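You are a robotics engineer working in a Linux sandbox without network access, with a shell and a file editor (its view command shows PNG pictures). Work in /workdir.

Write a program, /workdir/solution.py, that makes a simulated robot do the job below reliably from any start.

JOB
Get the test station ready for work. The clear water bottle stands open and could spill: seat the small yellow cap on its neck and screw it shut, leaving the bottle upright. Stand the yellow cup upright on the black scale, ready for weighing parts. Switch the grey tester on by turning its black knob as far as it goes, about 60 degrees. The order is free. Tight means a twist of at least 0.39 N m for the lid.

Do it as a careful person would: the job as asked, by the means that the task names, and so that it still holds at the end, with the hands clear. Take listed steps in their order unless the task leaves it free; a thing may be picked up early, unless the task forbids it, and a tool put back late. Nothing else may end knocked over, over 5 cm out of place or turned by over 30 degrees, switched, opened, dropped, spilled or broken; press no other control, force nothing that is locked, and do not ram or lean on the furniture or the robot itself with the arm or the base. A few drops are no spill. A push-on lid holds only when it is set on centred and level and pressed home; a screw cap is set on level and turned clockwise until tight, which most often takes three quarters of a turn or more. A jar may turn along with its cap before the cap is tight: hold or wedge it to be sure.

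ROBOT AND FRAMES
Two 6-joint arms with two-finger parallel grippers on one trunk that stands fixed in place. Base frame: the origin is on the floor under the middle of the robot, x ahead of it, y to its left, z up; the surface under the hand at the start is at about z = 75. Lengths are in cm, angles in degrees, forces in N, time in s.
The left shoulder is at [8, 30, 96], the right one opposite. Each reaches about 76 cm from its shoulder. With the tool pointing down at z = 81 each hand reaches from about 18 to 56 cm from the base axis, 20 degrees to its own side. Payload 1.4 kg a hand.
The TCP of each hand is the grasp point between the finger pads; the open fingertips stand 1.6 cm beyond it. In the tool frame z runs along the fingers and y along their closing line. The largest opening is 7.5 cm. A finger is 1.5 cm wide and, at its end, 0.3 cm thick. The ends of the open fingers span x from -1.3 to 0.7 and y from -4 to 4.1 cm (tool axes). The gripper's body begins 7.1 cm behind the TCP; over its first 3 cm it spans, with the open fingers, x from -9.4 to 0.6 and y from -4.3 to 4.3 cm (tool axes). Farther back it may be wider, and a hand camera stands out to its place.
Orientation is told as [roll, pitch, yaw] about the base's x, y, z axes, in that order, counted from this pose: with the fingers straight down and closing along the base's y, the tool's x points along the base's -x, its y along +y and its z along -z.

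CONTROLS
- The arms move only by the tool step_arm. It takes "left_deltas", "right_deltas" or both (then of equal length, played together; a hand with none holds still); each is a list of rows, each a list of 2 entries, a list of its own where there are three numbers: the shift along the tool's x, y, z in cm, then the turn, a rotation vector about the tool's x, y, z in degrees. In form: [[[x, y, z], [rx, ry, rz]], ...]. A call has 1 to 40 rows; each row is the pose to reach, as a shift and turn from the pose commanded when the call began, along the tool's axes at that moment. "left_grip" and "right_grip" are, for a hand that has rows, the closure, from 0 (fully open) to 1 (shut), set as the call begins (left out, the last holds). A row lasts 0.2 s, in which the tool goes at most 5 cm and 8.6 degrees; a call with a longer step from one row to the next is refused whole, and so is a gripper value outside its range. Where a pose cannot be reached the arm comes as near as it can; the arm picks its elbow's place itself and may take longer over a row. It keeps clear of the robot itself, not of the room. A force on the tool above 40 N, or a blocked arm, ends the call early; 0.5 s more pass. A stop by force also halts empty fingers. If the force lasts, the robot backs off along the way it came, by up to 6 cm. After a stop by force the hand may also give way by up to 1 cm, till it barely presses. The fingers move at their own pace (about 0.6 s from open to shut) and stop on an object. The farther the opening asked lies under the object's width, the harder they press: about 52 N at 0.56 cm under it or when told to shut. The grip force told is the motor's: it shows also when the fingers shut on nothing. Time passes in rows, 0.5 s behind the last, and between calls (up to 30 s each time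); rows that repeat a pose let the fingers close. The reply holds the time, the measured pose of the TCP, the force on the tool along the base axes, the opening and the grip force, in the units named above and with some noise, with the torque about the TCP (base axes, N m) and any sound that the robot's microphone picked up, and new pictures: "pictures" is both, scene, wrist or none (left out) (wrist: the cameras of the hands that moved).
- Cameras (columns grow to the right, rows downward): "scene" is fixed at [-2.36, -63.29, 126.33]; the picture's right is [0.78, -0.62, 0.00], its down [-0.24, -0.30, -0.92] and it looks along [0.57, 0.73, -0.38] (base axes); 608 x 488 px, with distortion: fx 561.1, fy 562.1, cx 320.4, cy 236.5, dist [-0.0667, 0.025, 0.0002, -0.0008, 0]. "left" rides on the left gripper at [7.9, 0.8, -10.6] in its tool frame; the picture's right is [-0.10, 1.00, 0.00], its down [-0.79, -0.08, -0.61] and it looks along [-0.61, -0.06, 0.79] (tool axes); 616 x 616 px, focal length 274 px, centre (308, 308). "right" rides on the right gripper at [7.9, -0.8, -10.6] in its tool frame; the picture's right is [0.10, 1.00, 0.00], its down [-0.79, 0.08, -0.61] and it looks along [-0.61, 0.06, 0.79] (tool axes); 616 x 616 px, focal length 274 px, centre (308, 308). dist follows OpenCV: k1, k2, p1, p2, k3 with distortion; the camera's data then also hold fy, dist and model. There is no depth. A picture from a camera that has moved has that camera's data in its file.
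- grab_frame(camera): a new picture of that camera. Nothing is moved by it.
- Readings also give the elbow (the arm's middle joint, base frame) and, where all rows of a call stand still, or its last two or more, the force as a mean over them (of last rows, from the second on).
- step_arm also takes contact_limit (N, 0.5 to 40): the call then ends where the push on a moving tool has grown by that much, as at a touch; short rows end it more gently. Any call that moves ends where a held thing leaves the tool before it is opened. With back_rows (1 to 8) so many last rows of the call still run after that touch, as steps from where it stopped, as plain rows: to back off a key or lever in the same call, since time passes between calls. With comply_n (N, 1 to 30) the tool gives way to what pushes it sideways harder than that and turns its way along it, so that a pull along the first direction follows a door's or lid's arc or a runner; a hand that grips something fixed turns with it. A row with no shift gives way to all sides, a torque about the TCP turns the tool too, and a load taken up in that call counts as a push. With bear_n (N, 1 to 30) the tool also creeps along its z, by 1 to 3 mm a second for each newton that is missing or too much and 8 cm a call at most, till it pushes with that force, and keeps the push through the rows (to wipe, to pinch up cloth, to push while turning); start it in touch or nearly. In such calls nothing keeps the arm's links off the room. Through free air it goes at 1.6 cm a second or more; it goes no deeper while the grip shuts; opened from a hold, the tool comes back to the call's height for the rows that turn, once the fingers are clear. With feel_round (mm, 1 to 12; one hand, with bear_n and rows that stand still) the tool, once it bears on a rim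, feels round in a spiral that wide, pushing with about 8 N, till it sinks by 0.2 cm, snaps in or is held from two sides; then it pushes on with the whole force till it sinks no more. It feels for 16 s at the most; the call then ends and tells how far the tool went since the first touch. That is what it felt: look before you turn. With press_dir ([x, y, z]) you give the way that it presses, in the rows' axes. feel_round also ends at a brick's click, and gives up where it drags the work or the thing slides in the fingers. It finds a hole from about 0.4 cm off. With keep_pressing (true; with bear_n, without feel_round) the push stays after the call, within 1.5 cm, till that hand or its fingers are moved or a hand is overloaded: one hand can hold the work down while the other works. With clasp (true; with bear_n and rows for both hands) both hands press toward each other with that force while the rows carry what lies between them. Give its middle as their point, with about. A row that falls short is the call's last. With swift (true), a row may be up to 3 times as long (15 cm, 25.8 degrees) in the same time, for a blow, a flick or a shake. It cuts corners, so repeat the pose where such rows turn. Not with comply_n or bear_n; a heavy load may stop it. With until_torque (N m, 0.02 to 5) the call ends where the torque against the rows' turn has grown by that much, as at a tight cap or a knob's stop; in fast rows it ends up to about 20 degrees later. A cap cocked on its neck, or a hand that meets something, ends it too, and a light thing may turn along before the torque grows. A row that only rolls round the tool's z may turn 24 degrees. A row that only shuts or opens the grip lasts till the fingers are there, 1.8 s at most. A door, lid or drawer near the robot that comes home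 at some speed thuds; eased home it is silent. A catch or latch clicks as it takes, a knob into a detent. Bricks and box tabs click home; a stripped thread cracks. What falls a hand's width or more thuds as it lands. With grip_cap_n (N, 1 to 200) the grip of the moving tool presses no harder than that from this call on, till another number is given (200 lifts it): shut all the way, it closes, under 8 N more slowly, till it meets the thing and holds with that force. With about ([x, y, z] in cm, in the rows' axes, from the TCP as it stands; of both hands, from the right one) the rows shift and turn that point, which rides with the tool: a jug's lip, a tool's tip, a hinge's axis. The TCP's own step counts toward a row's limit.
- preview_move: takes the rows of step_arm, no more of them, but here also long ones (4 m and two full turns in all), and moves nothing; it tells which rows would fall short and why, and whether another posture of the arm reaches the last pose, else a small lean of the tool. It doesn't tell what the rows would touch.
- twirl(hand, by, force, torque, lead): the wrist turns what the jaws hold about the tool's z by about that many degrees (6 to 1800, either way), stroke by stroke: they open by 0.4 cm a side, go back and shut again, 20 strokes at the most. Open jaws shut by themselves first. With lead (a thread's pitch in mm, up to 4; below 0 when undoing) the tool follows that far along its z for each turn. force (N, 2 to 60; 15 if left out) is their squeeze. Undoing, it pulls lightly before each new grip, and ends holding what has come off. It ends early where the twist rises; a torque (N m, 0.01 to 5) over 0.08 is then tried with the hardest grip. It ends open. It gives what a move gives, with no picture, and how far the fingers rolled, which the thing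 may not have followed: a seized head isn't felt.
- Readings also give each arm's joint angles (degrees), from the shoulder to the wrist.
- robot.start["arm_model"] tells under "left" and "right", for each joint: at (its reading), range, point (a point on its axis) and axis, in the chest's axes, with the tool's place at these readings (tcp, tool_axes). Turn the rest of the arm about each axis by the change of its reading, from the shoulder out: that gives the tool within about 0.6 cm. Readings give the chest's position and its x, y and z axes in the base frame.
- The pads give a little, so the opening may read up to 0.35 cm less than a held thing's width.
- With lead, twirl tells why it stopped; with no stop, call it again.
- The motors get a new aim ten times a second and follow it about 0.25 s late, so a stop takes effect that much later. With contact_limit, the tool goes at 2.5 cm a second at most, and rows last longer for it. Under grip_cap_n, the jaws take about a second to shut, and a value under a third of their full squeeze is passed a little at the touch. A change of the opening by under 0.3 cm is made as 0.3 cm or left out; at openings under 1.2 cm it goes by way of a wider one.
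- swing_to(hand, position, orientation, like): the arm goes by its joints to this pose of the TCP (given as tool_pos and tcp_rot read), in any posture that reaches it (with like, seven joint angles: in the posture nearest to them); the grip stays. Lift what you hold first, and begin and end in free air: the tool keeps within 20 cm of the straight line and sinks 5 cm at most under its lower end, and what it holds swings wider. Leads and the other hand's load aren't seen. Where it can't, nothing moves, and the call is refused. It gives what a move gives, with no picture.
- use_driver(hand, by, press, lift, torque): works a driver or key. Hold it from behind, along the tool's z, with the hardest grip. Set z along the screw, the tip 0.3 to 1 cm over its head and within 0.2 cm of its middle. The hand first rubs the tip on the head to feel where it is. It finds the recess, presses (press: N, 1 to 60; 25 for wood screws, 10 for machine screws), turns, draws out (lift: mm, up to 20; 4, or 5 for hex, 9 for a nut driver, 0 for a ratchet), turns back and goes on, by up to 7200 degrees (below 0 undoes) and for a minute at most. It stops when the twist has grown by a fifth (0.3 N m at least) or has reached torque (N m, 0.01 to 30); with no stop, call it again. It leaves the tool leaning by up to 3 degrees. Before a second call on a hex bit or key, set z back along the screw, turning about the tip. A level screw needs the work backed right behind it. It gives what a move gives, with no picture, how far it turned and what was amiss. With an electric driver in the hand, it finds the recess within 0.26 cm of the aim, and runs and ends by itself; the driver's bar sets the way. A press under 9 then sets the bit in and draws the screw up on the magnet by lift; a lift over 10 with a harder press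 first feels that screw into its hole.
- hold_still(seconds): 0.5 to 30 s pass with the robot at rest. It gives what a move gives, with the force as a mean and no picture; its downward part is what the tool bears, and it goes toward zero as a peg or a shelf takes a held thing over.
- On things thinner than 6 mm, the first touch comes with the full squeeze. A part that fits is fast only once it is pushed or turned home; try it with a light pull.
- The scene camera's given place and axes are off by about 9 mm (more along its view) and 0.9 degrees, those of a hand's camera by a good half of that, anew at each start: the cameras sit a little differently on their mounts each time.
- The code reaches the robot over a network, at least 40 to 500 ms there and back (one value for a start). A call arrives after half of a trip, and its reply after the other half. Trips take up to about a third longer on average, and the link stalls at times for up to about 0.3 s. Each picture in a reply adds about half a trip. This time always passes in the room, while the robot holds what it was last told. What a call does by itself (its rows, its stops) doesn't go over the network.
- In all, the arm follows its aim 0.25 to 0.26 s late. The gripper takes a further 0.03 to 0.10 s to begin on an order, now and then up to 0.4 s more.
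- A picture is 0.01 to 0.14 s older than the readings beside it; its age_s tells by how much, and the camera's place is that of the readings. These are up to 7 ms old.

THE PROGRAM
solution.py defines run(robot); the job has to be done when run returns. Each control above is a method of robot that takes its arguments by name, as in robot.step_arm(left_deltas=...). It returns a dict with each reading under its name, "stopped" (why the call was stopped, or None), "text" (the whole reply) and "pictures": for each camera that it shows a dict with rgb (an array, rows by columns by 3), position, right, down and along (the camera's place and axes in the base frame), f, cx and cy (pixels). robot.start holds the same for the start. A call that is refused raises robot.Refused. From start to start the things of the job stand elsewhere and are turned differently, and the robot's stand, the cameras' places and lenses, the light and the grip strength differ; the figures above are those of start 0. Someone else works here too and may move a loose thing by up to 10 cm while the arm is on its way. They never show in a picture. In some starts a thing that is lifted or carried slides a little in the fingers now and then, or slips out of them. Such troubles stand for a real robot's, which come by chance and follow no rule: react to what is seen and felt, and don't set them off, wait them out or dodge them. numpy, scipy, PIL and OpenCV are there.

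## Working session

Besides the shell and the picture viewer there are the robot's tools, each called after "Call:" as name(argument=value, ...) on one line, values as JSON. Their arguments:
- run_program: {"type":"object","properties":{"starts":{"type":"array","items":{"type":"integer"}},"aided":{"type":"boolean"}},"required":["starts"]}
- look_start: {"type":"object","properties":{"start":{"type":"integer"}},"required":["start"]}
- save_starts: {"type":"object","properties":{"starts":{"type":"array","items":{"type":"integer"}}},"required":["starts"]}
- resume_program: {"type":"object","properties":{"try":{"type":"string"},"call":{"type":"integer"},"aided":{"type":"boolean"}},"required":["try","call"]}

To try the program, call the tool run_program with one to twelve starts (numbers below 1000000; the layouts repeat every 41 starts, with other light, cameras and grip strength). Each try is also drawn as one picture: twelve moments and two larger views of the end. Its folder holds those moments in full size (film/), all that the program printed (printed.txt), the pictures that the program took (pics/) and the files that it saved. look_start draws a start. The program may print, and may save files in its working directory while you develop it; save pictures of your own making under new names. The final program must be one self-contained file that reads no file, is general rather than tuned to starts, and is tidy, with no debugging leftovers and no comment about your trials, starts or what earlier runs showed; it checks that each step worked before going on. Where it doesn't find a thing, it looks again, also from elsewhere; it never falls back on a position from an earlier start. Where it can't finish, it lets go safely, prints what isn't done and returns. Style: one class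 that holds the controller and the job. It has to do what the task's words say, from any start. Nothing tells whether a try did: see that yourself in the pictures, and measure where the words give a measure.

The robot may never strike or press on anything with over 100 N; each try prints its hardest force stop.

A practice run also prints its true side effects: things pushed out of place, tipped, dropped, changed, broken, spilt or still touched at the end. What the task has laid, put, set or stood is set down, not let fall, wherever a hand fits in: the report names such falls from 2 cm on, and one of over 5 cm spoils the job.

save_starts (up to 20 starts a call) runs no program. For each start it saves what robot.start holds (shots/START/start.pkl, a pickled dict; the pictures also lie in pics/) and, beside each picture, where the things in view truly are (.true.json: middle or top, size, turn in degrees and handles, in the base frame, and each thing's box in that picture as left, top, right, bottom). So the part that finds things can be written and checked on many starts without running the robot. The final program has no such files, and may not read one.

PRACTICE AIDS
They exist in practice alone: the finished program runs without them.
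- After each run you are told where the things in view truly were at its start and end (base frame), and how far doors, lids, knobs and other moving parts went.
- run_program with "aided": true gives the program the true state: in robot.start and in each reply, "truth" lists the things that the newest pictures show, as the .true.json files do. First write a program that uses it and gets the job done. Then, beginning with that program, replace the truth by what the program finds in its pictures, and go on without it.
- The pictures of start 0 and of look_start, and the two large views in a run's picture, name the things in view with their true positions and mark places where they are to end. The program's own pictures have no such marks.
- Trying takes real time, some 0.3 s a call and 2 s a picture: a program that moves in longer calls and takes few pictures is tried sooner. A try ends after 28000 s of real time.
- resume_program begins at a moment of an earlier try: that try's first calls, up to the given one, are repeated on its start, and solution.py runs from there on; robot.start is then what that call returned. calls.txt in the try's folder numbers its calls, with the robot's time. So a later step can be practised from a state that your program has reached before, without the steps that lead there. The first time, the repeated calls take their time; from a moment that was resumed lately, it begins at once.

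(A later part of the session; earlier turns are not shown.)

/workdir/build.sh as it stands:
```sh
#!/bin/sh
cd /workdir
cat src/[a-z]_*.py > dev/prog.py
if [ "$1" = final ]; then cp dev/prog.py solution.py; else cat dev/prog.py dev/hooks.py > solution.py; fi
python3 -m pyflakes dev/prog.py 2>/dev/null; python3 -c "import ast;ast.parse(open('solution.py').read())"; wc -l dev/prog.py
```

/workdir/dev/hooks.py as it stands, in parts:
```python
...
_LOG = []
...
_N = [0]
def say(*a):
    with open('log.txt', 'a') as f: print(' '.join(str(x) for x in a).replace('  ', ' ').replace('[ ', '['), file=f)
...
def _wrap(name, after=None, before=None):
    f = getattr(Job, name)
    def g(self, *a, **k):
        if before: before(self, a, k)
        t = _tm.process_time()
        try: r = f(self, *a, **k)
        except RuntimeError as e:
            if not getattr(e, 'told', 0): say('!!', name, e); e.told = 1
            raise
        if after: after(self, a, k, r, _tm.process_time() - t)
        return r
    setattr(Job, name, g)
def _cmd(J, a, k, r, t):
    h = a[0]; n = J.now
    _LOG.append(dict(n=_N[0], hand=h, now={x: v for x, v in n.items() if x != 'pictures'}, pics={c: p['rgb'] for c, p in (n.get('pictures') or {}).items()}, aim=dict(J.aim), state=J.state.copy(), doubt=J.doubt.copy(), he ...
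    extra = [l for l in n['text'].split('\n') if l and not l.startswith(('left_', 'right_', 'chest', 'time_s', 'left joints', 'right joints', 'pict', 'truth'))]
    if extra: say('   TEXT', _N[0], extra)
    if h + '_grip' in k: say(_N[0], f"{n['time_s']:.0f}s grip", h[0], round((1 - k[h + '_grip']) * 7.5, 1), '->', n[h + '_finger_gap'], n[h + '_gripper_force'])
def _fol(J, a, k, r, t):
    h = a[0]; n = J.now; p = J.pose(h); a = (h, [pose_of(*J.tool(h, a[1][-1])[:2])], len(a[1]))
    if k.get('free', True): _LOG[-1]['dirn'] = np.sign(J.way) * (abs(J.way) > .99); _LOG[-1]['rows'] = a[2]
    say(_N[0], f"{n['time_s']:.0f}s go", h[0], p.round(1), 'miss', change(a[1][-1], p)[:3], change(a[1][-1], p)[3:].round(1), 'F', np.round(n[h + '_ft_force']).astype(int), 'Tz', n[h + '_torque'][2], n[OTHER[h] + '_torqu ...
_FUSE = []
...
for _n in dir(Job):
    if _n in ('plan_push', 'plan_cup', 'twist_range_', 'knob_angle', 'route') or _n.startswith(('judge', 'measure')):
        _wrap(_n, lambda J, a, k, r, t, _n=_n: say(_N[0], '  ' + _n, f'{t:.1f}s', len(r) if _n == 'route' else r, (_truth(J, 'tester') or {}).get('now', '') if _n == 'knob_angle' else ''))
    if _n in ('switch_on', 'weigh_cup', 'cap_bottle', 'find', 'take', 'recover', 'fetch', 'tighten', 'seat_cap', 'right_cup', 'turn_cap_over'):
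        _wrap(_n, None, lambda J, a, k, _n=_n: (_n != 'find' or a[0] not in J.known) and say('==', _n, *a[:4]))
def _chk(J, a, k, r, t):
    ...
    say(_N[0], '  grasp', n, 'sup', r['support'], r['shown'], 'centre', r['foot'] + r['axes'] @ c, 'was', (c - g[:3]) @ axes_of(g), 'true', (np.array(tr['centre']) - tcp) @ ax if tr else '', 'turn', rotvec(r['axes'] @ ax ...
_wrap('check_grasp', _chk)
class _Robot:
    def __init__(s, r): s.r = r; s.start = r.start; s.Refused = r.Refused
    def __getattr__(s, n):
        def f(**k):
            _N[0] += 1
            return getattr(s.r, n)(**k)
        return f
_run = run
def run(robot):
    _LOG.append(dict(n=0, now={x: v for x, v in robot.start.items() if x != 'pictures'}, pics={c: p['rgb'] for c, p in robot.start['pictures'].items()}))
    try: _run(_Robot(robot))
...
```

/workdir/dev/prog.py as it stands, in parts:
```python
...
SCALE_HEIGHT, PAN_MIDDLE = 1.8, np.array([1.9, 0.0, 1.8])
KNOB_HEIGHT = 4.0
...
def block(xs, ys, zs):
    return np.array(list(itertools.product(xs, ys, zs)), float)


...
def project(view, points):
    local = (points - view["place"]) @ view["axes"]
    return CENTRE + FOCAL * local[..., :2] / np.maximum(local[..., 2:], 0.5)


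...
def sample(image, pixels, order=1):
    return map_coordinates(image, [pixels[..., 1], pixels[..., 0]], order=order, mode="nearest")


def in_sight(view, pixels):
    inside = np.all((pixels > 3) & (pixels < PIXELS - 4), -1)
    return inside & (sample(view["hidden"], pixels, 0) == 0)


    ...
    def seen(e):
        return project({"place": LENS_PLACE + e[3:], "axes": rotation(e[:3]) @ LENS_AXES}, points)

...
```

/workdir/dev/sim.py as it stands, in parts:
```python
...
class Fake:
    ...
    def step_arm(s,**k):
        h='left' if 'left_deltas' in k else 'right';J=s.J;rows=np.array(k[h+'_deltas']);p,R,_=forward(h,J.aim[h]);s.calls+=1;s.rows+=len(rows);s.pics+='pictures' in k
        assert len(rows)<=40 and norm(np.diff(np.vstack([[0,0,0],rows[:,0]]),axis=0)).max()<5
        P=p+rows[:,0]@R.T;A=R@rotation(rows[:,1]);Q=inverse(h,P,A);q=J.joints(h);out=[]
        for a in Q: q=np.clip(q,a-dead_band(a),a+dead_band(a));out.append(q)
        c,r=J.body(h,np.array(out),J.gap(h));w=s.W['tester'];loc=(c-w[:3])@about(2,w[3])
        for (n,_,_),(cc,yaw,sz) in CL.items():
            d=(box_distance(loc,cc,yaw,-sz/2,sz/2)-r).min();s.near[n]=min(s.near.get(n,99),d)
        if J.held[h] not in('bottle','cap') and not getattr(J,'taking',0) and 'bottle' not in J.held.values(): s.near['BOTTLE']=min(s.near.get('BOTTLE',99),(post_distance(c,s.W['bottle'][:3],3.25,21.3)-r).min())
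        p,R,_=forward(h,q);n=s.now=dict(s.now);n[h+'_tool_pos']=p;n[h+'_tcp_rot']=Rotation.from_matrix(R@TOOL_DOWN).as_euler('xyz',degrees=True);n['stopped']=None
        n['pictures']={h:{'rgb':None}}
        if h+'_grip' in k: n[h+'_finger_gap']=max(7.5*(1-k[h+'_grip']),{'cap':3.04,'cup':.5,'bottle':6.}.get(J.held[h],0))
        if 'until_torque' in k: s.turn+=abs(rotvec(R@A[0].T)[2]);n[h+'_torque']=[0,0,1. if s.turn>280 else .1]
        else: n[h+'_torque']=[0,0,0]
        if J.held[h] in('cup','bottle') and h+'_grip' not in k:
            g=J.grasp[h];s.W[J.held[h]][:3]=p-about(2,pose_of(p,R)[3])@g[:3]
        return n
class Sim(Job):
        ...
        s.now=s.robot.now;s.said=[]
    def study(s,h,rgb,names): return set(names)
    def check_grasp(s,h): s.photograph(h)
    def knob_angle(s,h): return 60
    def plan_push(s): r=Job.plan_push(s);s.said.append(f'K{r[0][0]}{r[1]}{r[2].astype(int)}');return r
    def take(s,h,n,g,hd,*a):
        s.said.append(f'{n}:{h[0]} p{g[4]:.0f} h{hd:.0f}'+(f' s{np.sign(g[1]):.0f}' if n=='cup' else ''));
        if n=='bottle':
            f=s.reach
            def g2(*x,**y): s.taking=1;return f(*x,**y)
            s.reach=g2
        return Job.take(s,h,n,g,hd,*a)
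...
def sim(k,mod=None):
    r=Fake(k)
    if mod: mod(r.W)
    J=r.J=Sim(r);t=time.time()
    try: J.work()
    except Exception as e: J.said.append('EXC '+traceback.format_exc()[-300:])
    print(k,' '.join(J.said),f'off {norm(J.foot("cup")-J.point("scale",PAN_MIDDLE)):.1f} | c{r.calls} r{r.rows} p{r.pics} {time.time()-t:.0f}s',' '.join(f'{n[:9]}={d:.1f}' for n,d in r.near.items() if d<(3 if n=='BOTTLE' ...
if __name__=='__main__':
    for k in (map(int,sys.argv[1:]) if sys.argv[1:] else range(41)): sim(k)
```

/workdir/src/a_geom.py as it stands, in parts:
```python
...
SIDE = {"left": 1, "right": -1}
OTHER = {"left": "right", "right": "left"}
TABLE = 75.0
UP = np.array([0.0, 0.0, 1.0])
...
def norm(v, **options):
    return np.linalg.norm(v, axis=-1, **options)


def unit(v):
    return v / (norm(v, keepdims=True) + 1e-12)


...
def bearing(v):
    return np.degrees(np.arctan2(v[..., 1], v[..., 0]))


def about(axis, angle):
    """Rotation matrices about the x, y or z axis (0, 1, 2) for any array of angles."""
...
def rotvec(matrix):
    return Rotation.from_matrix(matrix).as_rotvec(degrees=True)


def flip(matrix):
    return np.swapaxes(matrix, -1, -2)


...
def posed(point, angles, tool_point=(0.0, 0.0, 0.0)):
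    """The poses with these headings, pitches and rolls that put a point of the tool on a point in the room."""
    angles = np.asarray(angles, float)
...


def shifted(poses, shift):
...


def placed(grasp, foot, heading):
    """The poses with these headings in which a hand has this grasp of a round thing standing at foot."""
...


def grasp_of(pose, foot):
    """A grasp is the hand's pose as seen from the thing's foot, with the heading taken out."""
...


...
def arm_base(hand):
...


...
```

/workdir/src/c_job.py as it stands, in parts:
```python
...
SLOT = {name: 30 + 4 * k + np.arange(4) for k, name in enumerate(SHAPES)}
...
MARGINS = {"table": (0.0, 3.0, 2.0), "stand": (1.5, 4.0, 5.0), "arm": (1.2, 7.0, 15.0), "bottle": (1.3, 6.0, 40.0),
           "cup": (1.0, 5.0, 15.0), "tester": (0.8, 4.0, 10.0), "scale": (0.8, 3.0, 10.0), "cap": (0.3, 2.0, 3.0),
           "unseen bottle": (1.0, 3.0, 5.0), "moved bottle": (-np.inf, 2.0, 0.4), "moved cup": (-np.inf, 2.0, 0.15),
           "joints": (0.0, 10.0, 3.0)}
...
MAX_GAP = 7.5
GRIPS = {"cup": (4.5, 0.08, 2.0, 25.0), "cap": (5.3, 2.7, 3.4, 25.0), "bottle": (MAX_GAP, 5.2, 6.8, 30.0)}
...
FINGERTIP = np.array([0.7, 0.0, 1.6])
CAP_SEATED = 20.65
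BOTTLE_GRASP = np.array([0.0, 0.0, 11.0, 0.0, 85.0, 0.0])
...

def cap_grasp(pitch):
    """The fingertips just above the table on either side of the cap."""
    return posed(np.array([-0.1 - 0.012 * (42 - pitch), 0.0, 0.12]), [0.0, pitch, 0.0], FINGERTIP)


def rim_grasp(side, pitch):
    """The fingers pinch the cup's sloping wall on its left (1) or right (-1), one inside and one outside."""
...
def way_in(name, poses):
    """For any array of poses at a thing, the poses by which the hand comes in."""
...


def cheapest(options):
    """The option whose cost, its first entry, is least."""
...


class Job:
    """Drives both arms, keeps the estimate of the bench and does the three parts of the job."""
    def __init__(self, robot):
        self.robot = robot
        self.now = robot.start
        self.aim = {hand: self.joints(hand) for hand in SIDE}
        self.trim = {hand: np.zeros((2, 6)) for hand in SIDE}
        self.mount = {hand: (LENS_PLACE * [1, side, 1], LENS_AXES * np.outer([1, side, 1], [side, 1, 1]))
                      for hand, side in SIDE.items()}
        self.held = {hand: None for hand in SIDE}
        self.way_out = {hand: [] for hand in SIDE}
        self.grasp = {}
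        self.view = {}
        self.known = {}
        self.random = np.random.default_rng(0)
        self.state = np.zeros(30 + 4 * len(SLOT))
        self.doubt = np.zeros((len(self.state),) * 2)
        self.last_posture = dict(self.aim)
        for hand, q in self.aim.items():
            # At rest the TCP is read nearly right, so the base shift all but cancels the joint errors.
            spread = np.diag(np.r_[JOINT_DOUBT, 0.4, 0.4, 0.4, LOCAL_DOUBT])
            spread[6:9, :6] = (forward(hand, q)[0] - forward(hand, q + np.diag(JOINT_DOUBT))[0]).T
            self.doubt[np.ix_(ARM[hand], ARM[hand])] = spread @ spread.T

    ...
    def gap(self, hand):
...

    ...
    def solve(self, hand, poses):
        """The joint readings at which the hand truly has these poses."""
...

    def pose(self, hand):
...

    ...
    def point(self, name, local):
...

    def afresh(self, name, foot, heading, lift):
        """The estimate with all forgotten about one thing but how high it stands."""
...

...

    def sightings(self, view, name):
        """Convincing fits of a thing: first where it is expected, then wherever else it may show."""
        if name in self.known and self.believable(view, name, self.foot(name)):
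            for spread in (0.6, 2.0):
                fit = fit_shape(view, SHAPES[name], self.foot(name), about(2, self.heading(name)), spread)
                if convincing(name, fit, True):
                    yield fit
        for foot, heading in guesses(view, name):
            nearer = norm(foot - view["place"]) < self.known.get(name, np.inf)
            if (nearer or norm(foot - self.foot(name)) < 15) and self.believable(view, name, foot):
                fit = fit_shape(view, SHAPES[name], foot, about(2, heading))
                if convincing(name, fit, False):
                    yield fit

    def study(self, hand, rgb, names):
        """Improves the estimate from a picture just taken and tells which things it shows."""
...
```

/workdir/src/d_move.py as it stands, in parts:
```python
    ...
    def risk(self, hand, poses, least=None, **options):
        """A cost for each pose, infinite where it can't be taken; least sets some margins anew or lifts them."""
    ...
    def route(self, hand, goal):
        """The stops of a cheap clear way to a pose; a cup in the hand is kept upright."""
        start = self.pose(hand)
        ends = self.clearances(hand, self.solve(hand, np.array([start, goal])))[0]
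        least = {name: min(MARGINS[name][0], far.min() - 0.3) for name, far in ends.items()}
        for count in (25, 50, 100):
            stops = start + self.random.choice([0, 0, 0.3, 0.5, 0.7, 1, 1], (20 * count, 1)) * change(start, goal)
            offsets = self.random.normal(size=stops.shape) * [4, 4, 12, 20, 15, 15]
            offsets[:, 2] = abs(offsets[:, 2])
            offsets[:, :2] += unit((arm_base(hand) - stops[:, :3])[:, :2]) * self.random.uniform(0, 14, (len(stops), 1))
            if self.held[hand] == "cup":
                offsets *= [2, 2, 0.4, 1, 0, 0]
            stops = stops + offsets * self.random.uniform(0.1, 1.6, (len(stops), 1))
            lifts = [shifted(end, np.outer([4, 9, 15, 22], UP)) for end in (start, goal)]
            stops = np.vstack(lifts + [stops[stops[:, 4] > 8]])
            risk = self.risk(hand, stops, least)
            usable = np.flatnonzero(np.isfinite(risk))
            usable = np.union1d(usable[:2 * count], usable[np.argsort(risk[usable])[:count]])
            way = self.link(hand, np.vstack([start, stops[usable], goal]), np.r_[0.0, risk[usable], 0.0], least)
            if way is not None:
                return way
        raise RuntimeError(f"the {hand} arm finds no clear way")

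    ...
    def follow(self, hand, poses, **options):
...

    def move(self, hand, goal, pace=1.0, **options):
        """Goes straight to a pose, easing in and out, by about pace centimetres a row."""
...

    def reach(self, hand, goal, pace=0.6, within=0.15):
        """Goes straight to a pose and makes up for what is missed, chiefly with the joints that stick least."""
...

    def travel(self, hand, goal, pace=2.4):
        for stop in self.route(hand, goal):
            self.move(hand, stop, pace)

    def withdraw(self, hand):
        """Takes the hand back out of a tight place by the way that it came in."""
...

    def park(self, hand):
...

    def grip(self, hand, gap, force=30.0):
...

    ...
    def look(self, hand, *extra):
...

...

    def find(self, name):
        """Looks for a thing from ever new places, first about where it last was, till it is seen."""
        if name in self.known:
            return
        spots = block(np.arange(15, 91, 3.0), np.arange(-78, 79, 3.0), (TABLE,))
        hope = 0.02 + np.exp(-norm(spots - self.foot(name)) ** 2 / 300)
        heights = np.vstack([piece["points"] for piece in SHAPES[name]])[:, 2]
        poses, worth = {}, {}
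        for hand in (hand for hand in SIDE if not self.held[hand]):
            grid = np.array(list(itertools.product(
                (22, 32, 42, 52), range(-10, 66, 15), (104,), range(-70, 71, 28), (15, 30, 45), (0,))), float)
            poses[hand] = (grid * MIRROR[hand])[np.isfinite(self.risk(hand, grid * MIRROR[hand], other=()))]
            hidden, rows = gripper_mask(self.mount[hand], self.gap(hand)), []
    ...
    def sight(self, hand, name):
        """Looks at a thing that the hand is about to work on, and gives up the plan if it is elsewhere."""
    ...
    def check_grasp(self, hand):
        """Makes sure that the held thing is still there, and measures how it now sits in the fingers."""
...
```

```bash
cd /workdir && python3 - <<'E'
p='src/d_move.py';s=open(p).read()
s=s.replace('''        least = {name: min(MARGINS[name][0], far.min() - 0.3) for name, far in ends.items()}
''','''        least = {name: min(MARGINS[name][0] - 3 * (name == "joints"), far.min() - 0.3) for name, far in ends.items()}
''')
open(p,'w').write(s)
p='src/c_job.py';s=open(p).read()
s=s.replace('''        self.known = {}
''','''        self.known = {}
        self.open_spot = None
        self.cap_seated = False
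''')
open(p,'w').write(s)
E
cat > src/e_steps.py <<'E'

    # Taking and putting down

    def best_heading(self, hand, name, grasp, feet, **options):
        """For each foot, the cost and the heading of the best way in to a thing standing there."""
        feet = np.reshape(feet, (-1, 1, 3))
        radial = bearing(feet - arm_base(hand))
        headings = radial + np.arange(-90, 91, 6.0)
        least = {name: None, "moved " + name: None, "scale": -1.0 if self.held[hand] else 0.3}
        cost = self.risk(hand, way_in(name, placed(grasp, feet, headings)), least, gap=GRIPS[name][0], **options)
        cost = cost.mean(-1) + ((headings - radial) / 60) ** 2
        return cost.min(1), headings[np.arange(len(feet)), cost.argmin(1)]

    def take(self, hand, name, grasp, heading):
        """Comes in to a thing, looking at it from each stop of the way, and shuts the fingers on it."""
        opening, thinnest, widest, force = GRIPS[name]
        self.grip(hand, opening)
        for k, go in enumerate((self.travel, self.reach)):
            go(hand, way_in(name, placed(grasp, self.foot(name), heading))[k])
            self.sight(hand, name)
        self.way_out[hand] = [self.pose(hand)]
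        self.reach(hand, placed(grasp, self.foot(name), heading))
        self.grasp[hand], self.held[hand] = grasp_of(self.pose(hand), self.foot(name)), name
        self.grip(hand, 0.0, force)
        if not thinnest < self.gap(hand) < widest:
            self.let_go(hand)
            raise RuntimeError(f"the fingers missed the {name}")

    def lift(self, hand):
        self.way_out[hand] = []
        self.move(hand, shifted(self.pose(hand), 4.2 * UP), 0.6)
        self.check_grasp(hand)

    def let_go(self, hand):
        name, self.held[hand] = self.held[hand], None
        self.grip(hand, GRIPS[name][0])
        self.way_out[hand] = [way_in(name, self.pose(hand))[1]]
        self.withdraw(hand)

    def put_down(self, hand, spots, extra=0.0):
        """Sets the held thing on the best of these spots, each with its extra cost."""
        name = self.held[hand]
        for _ in range(2):
            cost, headings = self.best_heading(hand, name, self.grasp[hand], spots)
            best = (cost + extra).argmin()
            if np.isinf(cost[best]):
                raise RuntimeError(f"the {name} can't be set down as it is held")
            self.travel(hand, placed(self.grasp[hand], spots[best] + 2.4 * UP, headings[best]), 1.2)
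            self.check_grasp(hand)
        down = placed(self.grasp[hand], spots[best], headings[best])
        self.reach(hand, shifted(down, 0.8 * UP), within=0.25)
        self.move(hand, shifted(down, -0.5 * UP), 0.2, free=False)
        self.state, self.doubt = self.afresh(name, spots[best], 0.0, spots[best, 2] - TABLE)
        self.let_go(hand)
        self.sight(hand, name)

    # Making room

    def holds(self, hand, *feet):
        """Costs and headings, the best first, at which a hand can hold the bottle in all these places."""
        headings = bearing(np.mean(feet, 0) - arm_base(hand)) + np.arange(-72, 73, 6.0)
        poses = way_in("bottle", placed(BOTTLE_GRASP, np.array(feet)[:, None], headings))
        cost = self.risk(hand, poses, {"bottle": None, "moved bottle": None}, gap=MAX_GAP, other=()).mean((0, 2))
        cost += ((headings - headings.mean()) / 40) ** 2
        return [(cost[k], hand, headings[k]) for k in np.argsort(cost) if np.isfinite(cost[k])]

    def plan_slide(self, plan, far):
        """What a plan costs after sliding the bottle that far toward the place that the cup has left."""
        foot, slot = self.foot("bottle"), SLOT["bottle"][:3]
        path = foot + np.outer([0, far / 2, far], unit(self.open_spot - foot))
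        slide = cheapest(self.holds("left", *path) + self.holds("right", *path))
        if np.isinf(slide[0]):
            return slide
        self.state[slot] = path[-1]
        cost = plan()[0]
        self.state[slot] = foot
        return (cost + SLIDE_COST + 0.3 * far, path[-1]) + slide[1:]

    def planned(self, plan, complaint):
        """The choices of a step's plan; where the bottle stands badly for it, that is first slid aside."""
        best = plan()
        if best[0] > 1.5 * SLIDE_COST and self.open_spot is not None:
            slide = cheapest(self.plan_slide(plan, far) for far in (4.0, 8.0, 13.0, 19.0))
            if slide[0] < best[0]:
                _, spot, hand, heading = slide
                self.park(OTHER[hand])
                self.take(hand, "bottle", BOTTLE_GRASP, heading)
                self.move(hand, placed(self.grasp[hand], spot, heading), 0.35, free=False)
                foot = self.pose(hand)[:3] - about(2, heading) @ self.grasp[hand][:3]
                self.state, self.doubt = self.afresh("bottle", foot, 0.0, 0.0)
                self.let_go(hand)
                self.sight(hand, "bottle")
                best = plan()
        if np.isinf(best[0]):
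            raise RuntimeError(complaint)
        return best[1:]

    # The cup

    def cup_on_pan(self):
        return norm(self.foot("cup") - self.point("scale", PAN_MIDDLE)) < 4.3 and self.foot("cup")[2] > TABLE + 1

    def pan_spots(self, hand):
        """Places on the pan from its middle toward the arm, with what each costs."""
        middle, short = self.point("scale", PAN_MIDDLE), np.arange(0, 3.6, 0.5)
        return middle + np.outer(short, unit((arm_base(hand) - middle) * [1, 1, 0])), 2.0 * short

    def plan_cup(self):
        options = []
        for hand, side, pitch in itertools.product(SIDE, (-1, 1), (25, 35, 45, 55, 62, 68, 74)):
            grasp, (spots, extra) = rim_grasp(side, pitch), self.pan_spots(hand)
            cost, heading = self.best_heading(hand, "cup", grasp, np.vstack([self.foot("cup"), spots]), other=())
            options.append((cost[0] + min(cost[1:] + extra) + ((pitch - 35) / 25) ** 2, hand, grasp, heading[0]))
        return cheapest(options)

    def weigh_cup(self):
        self.find("bottle", "scale", "cup")
        if self.cup_on_pan():
            return
        hand, grasp, heading = self.planned(self.plan_cup, "no arm can take the cup to the scale")
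        self.park(OTHER[hand])
        self.take(hand, "cup", grasp, heading)
        left_free = self.foot("cup")
        self.lift(hand)
        self.put_down(hand, *self.pan_spots(hand))
        if self.open_spot is None:
            self.open_spot = left_free
        if not self.cup_on_pan():
            raise RuntimeError("the cup does not stand on the pan")

    # The tester

    def push_poses(self, end, angles, lever=1.0):
        """Poses by which the shut fingertips push the knob's upper (1) or lower (-1) end clockwise."""
        points = self.point("tester", PUSH_WAY[:, :3] * [1, end, 1] + (KNOB_HEIGHT + end * lever) * UP)
        tips = FINGERTIP - [0.1, 0, 0.05] + np.outer(PUSH_WAY[:, 3], UP)
        return posed(points, (angles + [self.heading("tester"), 0, 0])[..., None, :], tips)

    def plan_push(self):
        options = []
        for hand, end in itertools.product(SIDE, (-1, 1)):
            angles = block(np.arange(0, 51, 5.0), np.arange(45, 86, 5.0), (70, 80, 90, 100)) * [-end, 1, -end]
            cost = self.risk(hand, self.push_poses(end, angles), {"tester": 0.1}, gap=0.0, other=()).mean(-1)
            cost += (((abs(angles) - [25, 65, 90]) / [20, 20, 20]) ** 2).sum(1)
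            options.append((cost.min(), hand, end, angles[cost.argmin()]))
        return cheapest(options)

    def knob_angle(self, hand):
        """How far the knob's white pointer stands from OFF in the last picture."""
        angles = np.arange(-20.0, 81.0)
        turns = about(0, angles - 30)
        stripe = block((-1.72,), (-0.26, 0.0, 0.26), np.linspace(0.4, 1.05, 6))
        tail = block((-1.72,), (-0.15, 0.0, 0.15), np.linspace(-1.0, 0.0, 6))
        shifts = block((0.0,), *[np.linspace(-0.12, 0.12, 5)] * 2)
        points = np.vstack([stripe, tail]) @ flip(turns) + (shifts + KNOB_HEIGHT * UP)[:, None, None]
        pixels = project(self.view[hand], self.point("tester", points))
        level = sample(self.view[hand]["grey"], pixels).reshape(len(shifts), len(angles), 6, 6).mean(-1)
        score = level[..., 1] - level[..., [0, 2]].mean(-1) / 2 - level[..., 3:].mean(-1) / 2
        score = (score * (1 - norm(shifts)[:, None])).max(0) * in_sight(self.view[hand], pixels[12]).all(-1)
        return angles[score.argmax()] if score.max() > 15 else None

    def switch_on(self):
        self.find("bottle", "tester")
        hand, end, angles = self.planned(self.plan_push, "no arm reaches the knob")
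        self.park(OTHER[hand])
        self.travel(hand, self.push_poses(end, angles)[0], gap=0.0)
        self.sight(hand, "tester")
        for lever in (1.0, 0.85, 1.15, 0.7):
            self.reach(hand, self.push_poses(end, angles, lever)[1])
            self.look(hand)
            way = self.push_poses(end, angles, lever)
            self.way_out[hand] = [way[0], way[4]]
            self.reach(hand, way[2])
            self.move(hand, way[3], 0.3, free=False)
            self.withdraw(hand)
            self.sight(hand, "tester")
            if (self.knob_angle(hand) or 0) > 52:
                return
        raise RuntimeError("the knob does not go to its stop")

    # The bottle

    def twist_range(self, hand, grasp, other=None):
        """The cost and the first and last heading of the best clockwise stroke with the cap on the neck."""
        headings = bearing(self.foot("bottle") - arm_base(hand)) + np.arange(100, -101, -5.0)
        poses = shifted(placed(grasp, self.foot("bottle") + CAP_SEATED * UP, headings)[:, None], np.outer([-1, 4], UP))
        least = {"bottle": None, "moved bottle": None, "cap": None}
        cost = self.risk(hand, poses, least, gap=4.5, other=other).mean(-1)
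        return min((cost[i:i + n].mean() + (15 - n) ** 2 / 8, headings[i], headings[i + n - 1])
                   for n in range(7, 15) for i in range(len(headings) - n))

    def plan_capping(self):
        options = []
        for holder, hand in OTHER.items():
            for cost, _, hold in self.holds(holder, self.foot("bottle"))[:7:2]:
                other = (self.solve(holder, placed(BOTTLE_GRASP, self.foot("bottle"), hold)), 6.0)
                for pitch in (42, 30, 50, 18):
                    grasp, take, heading = cap_grasp(pitch), [0.0], [0.0]
                    if not self.cap_seated:
                        take, heading = self.best_heading(hand, "cap", grasp, self.foot("cap"), other=other)
                    total = cost + take[0] + self.twist_range(hand, grasp, other)[0] + ((pitch - 42) / 8) ** 2
                    options.append((total, holder, hold, grasp, heading[0]))
        return cheapest(options)

    def on_neck(self, hand, heading, lift=0.0):
        """The poses with these headings in which the hand holds the cap that far above its seat."""
        return placed(self.grasp[hand], self.foot("neck") + (CAP_SEATED + lift) * UP, heading)

    def stroke(self, hand, first, last, lift, pace=5.0, **options):
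        headings = np.linspace(first, last, int(abs(last - first) / pace) + 2)
        return self.follow(hand, self.on_neck(hand, headings, lift), **options)

    def twist(self, hand):
        """The twist between cap and bottle, as both arms feel it."""
        return (self.now[hand + "_torque"][2] - self.now[OTHER[hand] + "_torque"][2]) / 2

    def seat_cap(self, hand, heading):
        """Lowers the cap on the neck, or the open fingers round the seated cap, aiming anew at each stop."""
        self.state, self.doubt = self.afresh("neck", self.foot("bottle"), 0.0, 0.0)
        self.known["neck"] = 0.0
        for lift, go in ((4.0, self.travel), (1.8, self.reach), (1.8, self.reach)):
            go(hand, self.on_neck(hand, heading, lift))
            (self.look if self.cap_seated else self.check_grasp)(hand)
            if "neck" not in self.study(hand, self.now["pictures"][hand]["rgb"], ["neck"]):
                raise RuntimeError("the bottle's neck is not to be seen")
        self.reach(hand, self.on_neck(hand, heading, 0.0 if self.cap_seated else 1.0), 0.3, 0.12)
        if not self.cap_seated:
            self.move(hand, self.on_neck(hand, heading, -1.0), 0.25, free=False)
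        self.held[hand], self.cap_seated = "cap", True
        self.known.pop("cap", None)

    def tighten(self, hand, first, last, grasp):
        """Turns the cap stroke by stroke till the twist, tried in small steps, is well over what is asked."""
        for k in range(12):
            self.grip(hand, 0.0, 50.0)
            if not GRIPS["cap"][1] < self.gap(hand) < GRIPS["cap"][2]:
                self.cap_seated = False
                raise RuntimeError("the cap is no longer on the neck")
            lift = -1.0 if k < 2 else -0.4
            if self.stroke(hand, first, last, lift, free=False, until_torque=0.6) or self.twist(hand) > 0.45:
                for heading in np.arange(self.pose(hand)[3], last - 4, -3.0)[:12]:
                    self.stroke(hand, heading, heading - 3, lift, free=False)
                    if self.twist(hand) > TIGHT:
                        self.move(hand, self.on_neck(hand, self.pose(hand)[3] + 1, -0.2), free=False)
                        return
            self.look(hand)
            self.move(hand, self.on_neck(hand, self.pose(hand)[3]), free=False)
            self.grip(hand, 4.5)
            self.grasp[hand] = grasp
            self.stroke(hand, self.pose(hand)[3], first, 0.0, pace=7.0)
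        raise RuntimeError("the cap does not get tight")

    def close_bottle(self):
        self.find("bottle", *["cap"] * (not self.cap_seated))
        holder, hold, grasp, heading = self.planned(self.plan_capping, "the bottle or its cap is out of reach")
        hand = OTHER[holder]
        self.park(hand)
        self.take(holder, "bottle", BOTTLE_GRASP, hold)
        self.grasp[hand] = grasp
        if not self.cap_seated:
            self.take(hand, "cap", grasp, heading)
            self.lift(hand)
        _, first, last = self.twist_range(hand, grasp)
        self.seat_cap(hand, first)
        self.tighten(hand, first, last, grasp)
        self.let_go(hand)
        self.look(hand)
        self.park(hand)
        self.let_go(holder)
        self.sight(holder, "bottle")

    # The whole job

    def recover(self):
        """Sets down or lets go of what the hands hold and takes them out of tight places."""
        for hand in sorted(SIDE, key=lambda h: self.held[h] == "bottle"):
            name = self.held[hand]
            if name and self.gap(hand) < GRIPS[name][1]:
                self.state, self.doubt = self.afresh(name, self.pose(hand), 0.0, 0.0)
                self.held[hand] = None
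                self.known.pop(name, None)
            elif name == "cup" or name == "cap" and not self.cap_seated:
                self.put_down(hand, self.foot(name)[None])
            elif name:
                self.let_go(hand)
            self.withdraw(hand)

    def attempt(self, step):
        try:
            step()
        except (RuntimeError, self.robot.Refused) as trouble:
            print(f"{step.__name__}: {trouble}")
            return False
        return True

    def work(self):
        self.attempt(self.survey)
        left = {self.weigh_cup: "the cup is not on the scale", self.switch_on: "the tester is not on",
                self.close_bottle: "the bottle is not shut"}
        for _ in range(4):
            for step in list(left):
                if self.attempt(step):
                    del left[step]
                elif not self.attempt(self.recover):
                    self.attempt(self.recover)
        for hand in SIDE:
            self.park(hand)
        print("Not done: " + "; ".join(left.values()) if left else "The test station is ready.")


def run(robot):
    Job(robot).work()
E
python3 - <<'E'
p='/workdir/src/c_job.py';s=open(p).read()
s=s.replace('''

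def cap_grasp(''','''
# The fingertips' way at the knob: the place in the tester's frame and how far short of it they stand.
PUSH_WAY = np.array([[-1.5, 2.0, 0.0, 6.0], [-1.5, 2.0, 0.0, 2.0], [-1.2, 2.0, 0.0, 0.0], [-1.2, -1.3, 0.0, 0.0],
                     [-2.5, -0.4, 0.0, 1.0]])
SLIDE_COST = 12.0
TIGHT = 0.68


def cap_grasp(''',1)
open(p,'w').write(s)
p='/workdir/src/d_move.py';s=open(p).read()
s=s.replace('''    def travel(self, hand, goal, pace=2.4):
''','''    def travel(self, hand, goal, pace=2.4, gap=None):
        if gap is not None:
            self.grip(hand, gap, 20.0)
''')
s=s.replace('''    def find(self, name):
        """Looks for a thing from ever new places, first about where it last was, till it is seen."""
        if name in self.known:
            return
''','''    def find(self, *names):
        for name in names:
            if name not in self.known:
                self.search(name)

    def search(self, name):
        """Looks for a thing from ever new places, first about where it last was, till it is seen."""
''')
open(p,'w').write(s)
p='/workdir/dev/sim.py';s=open(p).read()
a=s.index('    def plan_push(s)');b=s.index('    def take(')
s=s[:a]+'''    def planned(s,plan,c):
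        cs=[]
        def p2(): r=plan();cs.append(f'{r[0]:.0f}');return r
        try: r=Job.planned(s,p2,c)
        finally: s.said.append('['+'/'.join(cs)+']')
        if 'push' in plan.__name__: s.said.append(f'K{r[0][0]}{r[1]}{r[2].astype(int)}')
        return r
    def let_go(s,h):
        Job.let_go(s,h);s.robot.J.taking=0
        if 'reach' in s.__dict__: del s.reach
'''+s[b:]
s=s.replace("""        if 'until_torque' in k: s.turn+=abs(rotvec(R@A[0].T)[2]);n[h+'_torque']=[0,0,1. if s.turn>280 else .1]
        else: n[h+'_torque']=[0,0,0]
""","""        if 'until_torque' in k: s.turn+=abs(rotvec(R@A[0].T)[2])
        n[h+'_torque']=[0,0,2. if s.turn>280 else .1]
""").replace("""off {norm(J.foot("cup")-J.point("scale",PAN_MIDDLE)):.1f}""","""off {norm(J.foot("cup")-J.point("scale",PAN_MIDDLE)):.1f} slid {norm(J.foot("bottle")-b0):.0f}""").replace("J=r.J=Sim(r);t=time.time()","J=r.J=Sim(r);t=time.time();b0=r.W['bottle'][:3].copy()")
s=s.replace("if __name__","_print=print\ndef print(*a,**k):\n    if 'ready' not in str(a[0]): _print(*a,**k)\nif __name__")
s=s.replace("    def sight","    def sight").replace("    def study(s,h,rgb,names): return set(names)","    def study(s,h,rgb,names): return set(names)\n    def sight(s,h,n): s.look(h)")
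open(p,'w').write(s)
E
./build.sh; export OMP_NUM_THREADS=1; (python3 dev/sim.py $(seq 0 2 40) > /tmp/s0.txt &  python3 dev/sim.py $(seq 1 2 40) > /tmp/s1.txt; wait); cat /tmp/s0.txt /tmp/s1.txt | cut -c1-260
```

```text
1296 dev/prog.py
0 [0] cup:r p35 h38 s1 bottle:r p85 h24 [inf/inf/inf/13/14/13] Kr-1[30 55 80] [6] bottle:r p85 h19 cap:l p42 h-9 tw -22..-87 off 0.0 slid 13 | c110 r740 p26 12s BOTTLE=-0.2
2 [0] cup:r p35 h40 s-1 [8] Kr-1[30 55 80] [7] bottle:r p85 h41 cap:l p42 h-27 tw -15..-80 off 0.0 slid 0 | c99 r612 p23 8s BOTTLE=-0.2
4 [0] cup:r p35 h34 s1 [20/inf/15/14/15] Kr-1[35 55 90] [10] bottle:r p85 h48 cap:l p50 h-86 tw -5..-70 off 0.0 slid 0 | c96 r614 p23 12s BOTTLE=-0.2
6 [0] cup:r p35 h33 s-1 [7] Kr-1[30 60 80] [6] bottle:r p85 h30 cap:l p42 h-33 tw -23..-88 off 0.0 slid 0 | c98 r604 p23 9s BOTTLE=-0.2
8 [0] cup:r p45 h35 s-1 [8] Kr-1[30 60 80] bottle:r p85 h42 [23/7/6/6/6/7] bottle:r p85 h42 cap:l p42 h-45 tw -12..-77 off 0.0 slid 4 | c108 r664 p26 12s BOTTLE=-0.3
10 [1] cup:r p62 h14 s1 [5] Kl1[-20  65 -90] [6] bottle:r p85 h71 cap:l p42 h-2 tw 15..-50 off 0.0 slid 0 | c95 r634 p23 9s BOTTLE=-0.2
12 [0] cup:r p35 h32 s1 [13] Kr-1[35 55 90] [11] bottle:r p85 h39 cap:l p50 h-75 tw -7..-72 off 0.0 slid 0 | c97 r611 p23 8s BOTTLE=-0.2
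14 [1] cup:r p45 h28 s-1 [8] Kr-1[25 60 80] [8] bottle:r p85 h42 cap:l p42 h-51 tw -11..-76 off 0.0 slid 0 | c96 r603 p23 6s BOTTLE=-0.2
16 [0] cup:r p35 h53 s-1 [6] Kr-1[25 60 80] bottle:r p85 h50 [33/30/12/7/6/7] bottle:r p85 h61 cap:l p42 h-68 tw 6..-59 off 0.0 slid 13 | c107 r698 p26 9s BOTTLE=-0.2
18 [1] cup:r p35 h45 s1 bottle:r p85 h18 [inf/13/12/11/10/13] Kr-1[35 55 90] [6] bottle:r p85 h13 cap:l p42 h-9 tw -23..-88 off 0.0 slid 4 | c112 r726 p26 11s BOTTLE=-0.2
20 [1] cup:r p35 h55 s1 [13] Kr-1[30 55 80] [6] bottle:r p85 h38 cap:l p42 h-21 tw -11..-76 off 0.0 slid 0 | c97 r620 p23 6s BOTTLE=-0.2
22 [0] cup:r p35 h22 s-1 [6] Kr-1[25 60 80] [7] bottle:r p85 h15 cap:l p42 h-52 tw -27..-92 off 0.0 slid 0 | c98 r612 p23 7s BOTTLE=-0.2
24 [1] cup:r p25 h-16 s1 [5] Kr1[ -5  55 -90] [7] bottle:l p85 h-59 cap:r p42 h55 tw 62..-3 off 0.0 slid 0 | c98 r626 p23 6s BOTTLE=-0.2
26 [0] cup:r p35 h23 s1 [7] Kr-1[30 65 80] bottle:r p85 h44 [inf/inf/28/8/6/8] bottle:r p85 h42 cap:l p42 h-54 tw -11..-76 off 0.0 slid 13 | c108 r688 p26 7s BOTTLE=-0.2
28 [0] cup:r p35 h44 s1 bottle:l p85 h-5 [inf/14/12/10/9/10] Kr-1[30 55 80] [6] bottle:r p85 h76 cap:l p42 h-9 tw -42..-107 off 0.0 slid 13 | c113 r789 p26 9s BOTTLE=-0.2
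30 [0] cup:r p35 h31 s1 [7] Kr-1[25 60 80] bottle:r p85 h42 [inf/13/7/6/6/7] bottle:r p85 h40 cap:l p42 h-21 tw -14..-79 off 0.0 slid 8 | c107 r663 p26 9s BOTTLE=-0.2
32 [0] cup:r p35 h37 s1 [6] Kr-1[25 60 80] bottle:r p85 h48 [inf/inf/27/8/6/8] bottle:r p85 h46 cap:l p42 h-63 tw -9..-74 off 0.0 slid 13 | c109 r696 p26 8s BOTTLE=-0.2
34 [7] cup:r p74 h18 s-1 [4] Kl1[-15  65 -90] [7] bottle:r p85 h77 cap:l p42 h-14 tw -43..-108 off 2.0 slid 0 | c97 r665 p23 5s BOTTLE=-0.2
36 [0] cup:r p35 h32 s1 [7] Kr-1[25 60 80] [15] bottle:r p85 h43 cap:l p50 h-75 tw -14..-79 off 0.0 slid 0 | c98 r619 p23 6s BOTTLE=-0.2
38 [0] cup:r p35 h25 s-1 [6] Kr-1[25 60 80] [6] bottle:r p85 h77 cap:l p42 h-22 tw -38..-103 off 0.0 slid 0 | c94 r601 p23 6s BOTTLE=-0.2
40 [0] cup:r p35 h34 s-1 [7] Kr-1[30 60 80] [6] bottle:r p85 h69 cap:l p42 h-21 tw 14..-51 off 0.0 slid 0 | c97 r607 p23 7s BOTTLE=-0.2
1 [0] cup:r p35 h44 s1 bottle:l p85 h-2 [inf/16/11/9/8/9] Kr-1[30 55 80] [6] bottle:r p85 h76 cap:l p42 h-14 tw 17..-48 off 0.0 slid 13 | c111 r771 p26 13s BOTTLE=-0.2
3 [0] cup:r p35 h23 s1 [7] Kr-1[25 60 80] [6] bottle:r p85 h44 cap:l p42 h-45 tw -15..-80 off 0.0 slid 0 | c97 r598 p23 9s BOTTLE=-0.2
5 [0] cup:r p35 h31 s-1 bottle:l p85 h-18 [inf/15/12/14/17/12] Kr-1[35 60 90] [6] bottle:r p85 h51 cap:l p42 h-12 tw -4..-69 off 0.0 slid 8 | c110 r761 p26 12s BOTTLE=-0.2
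7 [1] cup:r p35 h31 s-1 [7] Kr-1[30 60 80] [6] bottle:r p85 h67 cap:l p42 h-15 tw 8..-57 off 0.0 slid 0 | c97 r603 p23 9s BOTTLE=-0.2
9 [0] cup:r p35 h29 s-1 [11] Kr-1[30 55 80] [6] bottle:r p85 h56 cap:l p42 h-9 tw -1..-66 off 0.0 slid 0 | c97 r596 p23 9s BOTTLE=-0.2
11 [1] cup:r p45 h23 s-1 [10] Kr-1[30 55 80] [11] bottle:r p85 h57 cap:l p50 h-86 tw -1..-66 off 0.0 slid 0 | c97 r608 p23 8s BOTTLE=-0.2
13 [0] cup:r p35 h48 s1 [6] Kr-1[25 60 80] [8] bottle:r p85 h49 cap:l p42 h-63 tw -5..-70 off 0.0 slid 0 | c98 r631 p23 8s BOTTLE=-0.2
15 [1] cup:r p45 h44 s1 [7] Kr-1[25 60 80] [7] bottle:r p85 h67 cap:l p42 h-38 tw 10..-55 off 0.0 slid 0 | c96 r614 p23 7s BOTTLE=-0.2
17 [0] cup:r p35 h49 s1 [6] Kr-1[25 60 80] bottle:r p85 h50 [26/11/7/6/6/7] bottle:r p85 h50 cap:l p42 h-56 tw -7..-72 off 0.0 slid 8 | c108 r686 p26 9s BOTTLE=-0.3
19 [0] cup:r p35 h33 s1 bottle:l p85 h-10 [inf/inf/inf/18/18/18] Kr-1[35 55 90] [6] bottle:r p85 h11 cap:l p42 h-9 tw -19..-84 off 0.0 slid 13 | c113 r779 p26 9s BOTTLE=-0.2
21 [0] cup:r p35 h28 s1 [6] Kr-1[25 60 80] bottle:r p85 h45 [30/9/7/6/6/7] bottle:r p85 h44 cap:l p42 h-45 tw -14..-79 off 0.0 slid 8 | c106 r665 p26 8s BOTTLE=-0.3
23 [0] cup:r p35 h28 s-1 [15] Kr-1[35 55 90] [10] bottle:r p85 h38 cap:l p50 h-75 tw -7..-72 off 0.0 slid 0 | c96 r609 p23 6s BOTTLE=-0.2
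25 [0] cup:r p35 h27 s1 [6] Kr-1[25 60 80] [12] bottle:r p85 h39 cap:l p50 h-76 tw -16..-81 off 0.0 slid 0 | c96 r605 p23 6s BOTTLE=-0.2
27 [0] cup:r p35 h38 s1 [8] Kr-1[30 60 80] bottle:r p85 h41 [22/7/6/6/6/7] bottle:r p85 h41 cap:l p42 h-39 tw -13..-78 off 0.0 slid 4 | c108 r664 p26 9s BOTTLE=-0.3
29 [1] cup:r p55 h30 s1 [4] Kl1[-15  65 -90] [6] bottle:r p85 h104 cap:l p42 h-22 tw -40..-105 off 0.0 slid 0 | c96 r657 p23 6s BOTTLE=-0.2
31 [0] cup:r p35 h26 s-1 [6] Kr-1[25 60 80] [7] bottle:r p85 h65 cap:l p42 h-64 tw 8..-57 off 0.0 slid 0 | c96 r604 p23 6s BOTTLE=-0.2
close_bottle: the right arm finds no clear way
33 [3] cup:r p62 h58 s-1 [4] Kl1[-15  65 -90] [12] bottle:l p85 h-73 cap:r p42 h90 [12] bottle:l p85 h-73 cap:r p42 h90 tw 46..-19 off 0.0 slid 0 | c109 r704 p25 20s BOTTLE=-0.2
35 [0] cup:r p35 h18 s1 [6] Kr-1[25 60 80] bottle:r p85 h49 [inf/inf/19/7/6/7] bottle:r p85 h47 cap:l p42 h-57 tw -8..-73 off 0.0 slid 13 | c109 r686 p26 8s BOTTLE=-0.2
37 [0] cup:r p35 h45 s1 [11] Kr-1[30 55 80] [6] bottle:r p85 h62 cap:l p42 h-9 tw 7..-58 off 0.0 slid 0 | c97 r619 p23 6s BOTTLE=-0.2
39 [1] cup:r p35 h29 s-1 [7] Kr-1[30 60 80] [6] bottle:r p85 h70 cap:l p42 h-21 tw 14..-51 off 0.0 slid 0 | c97 r607 p23 7s BOTTLE=-0.2
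```

```bash
cd /workdir && python3 - <<'E'
p='dev/hooks.py';s=open(p).read()
s=s.replace("""    if k.get('free', True): _LOG[-1]['dirn'] = np.sign(J.way) * (abs(J.way) > .99); _LOG[-1]['rows'] = a[2]
""","")
s=s.replace("""('switch_on', 'weigh_cup', 'cap_bottle', 'find', 'take',""","""('switch_on', 'weigh_cup', 'close_bottle', 'search', 'take', 'put_down', 'let_go',""")
s=s.replace("lambda J, a, k, _n=_n: (_n != 'find' or a[0] not in J.known) and say('==', _n, *a[:4]))","lambda J, a, k, _n=_n: say('==', _n, *[x for x in a[:4] if np.ndim(x) < 2]))")
s=s.replace("    setattr(Job, name, g)","    g.__name__ = name; setattr(Job, name, g)")
s=s.replace("('plan_push', 'plan_cup', 'twist_range_',","('planned',")
s=s.replace("""_wrap('check_grasp', _chk)""","""_wrap('check_grasp', _chk)
_LAST = {}
def _events(J):
    for t in J.now.get('truth') or []:
        n = {'lid': 'cap', 'plastic cup': 'cup', 'water bottle': 'bottle'}.get(t['name'])
        if n:
            c = np.array(t['centre'])
            if n in _LAST and n not in J.held.values() and not _LAST[n][2] and norm(c - _LAST[n][0]) > 0.8: say('EVENT', n, 'moved', _LAST[n][0], '->', c, 'tilt', t.get('tilt'), 'calls', _LAST[n][1], _N[0])
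            _LAST[n] = c, _N[0], n in J.held.values()
    for n in J.held.values():
        if n in _LAST: _LAST[n] = _LAST[n][:2] + (True,)""")
s=s.replace("    h = a[0]; n = J.now\n    _LOG.append(dict(n=_N[0], hand=h","    h = a[0]; n = J.now\n    if 'pictures' in k: _events(J)\n    _LOG.append(dict(n=_N[0], hand=h")
open(p,'w').write(s)
p='dev/sim.py';s=open(p).read()
s=s.replace("        Job.let_go(s,h);s.robot.J.taking=0","        s.taking=1;Job.let_go(s,h);s.taking=0")
open(p,'w').write(s)
E
./build.sh
```

```text
1296 dev/prog.py
```

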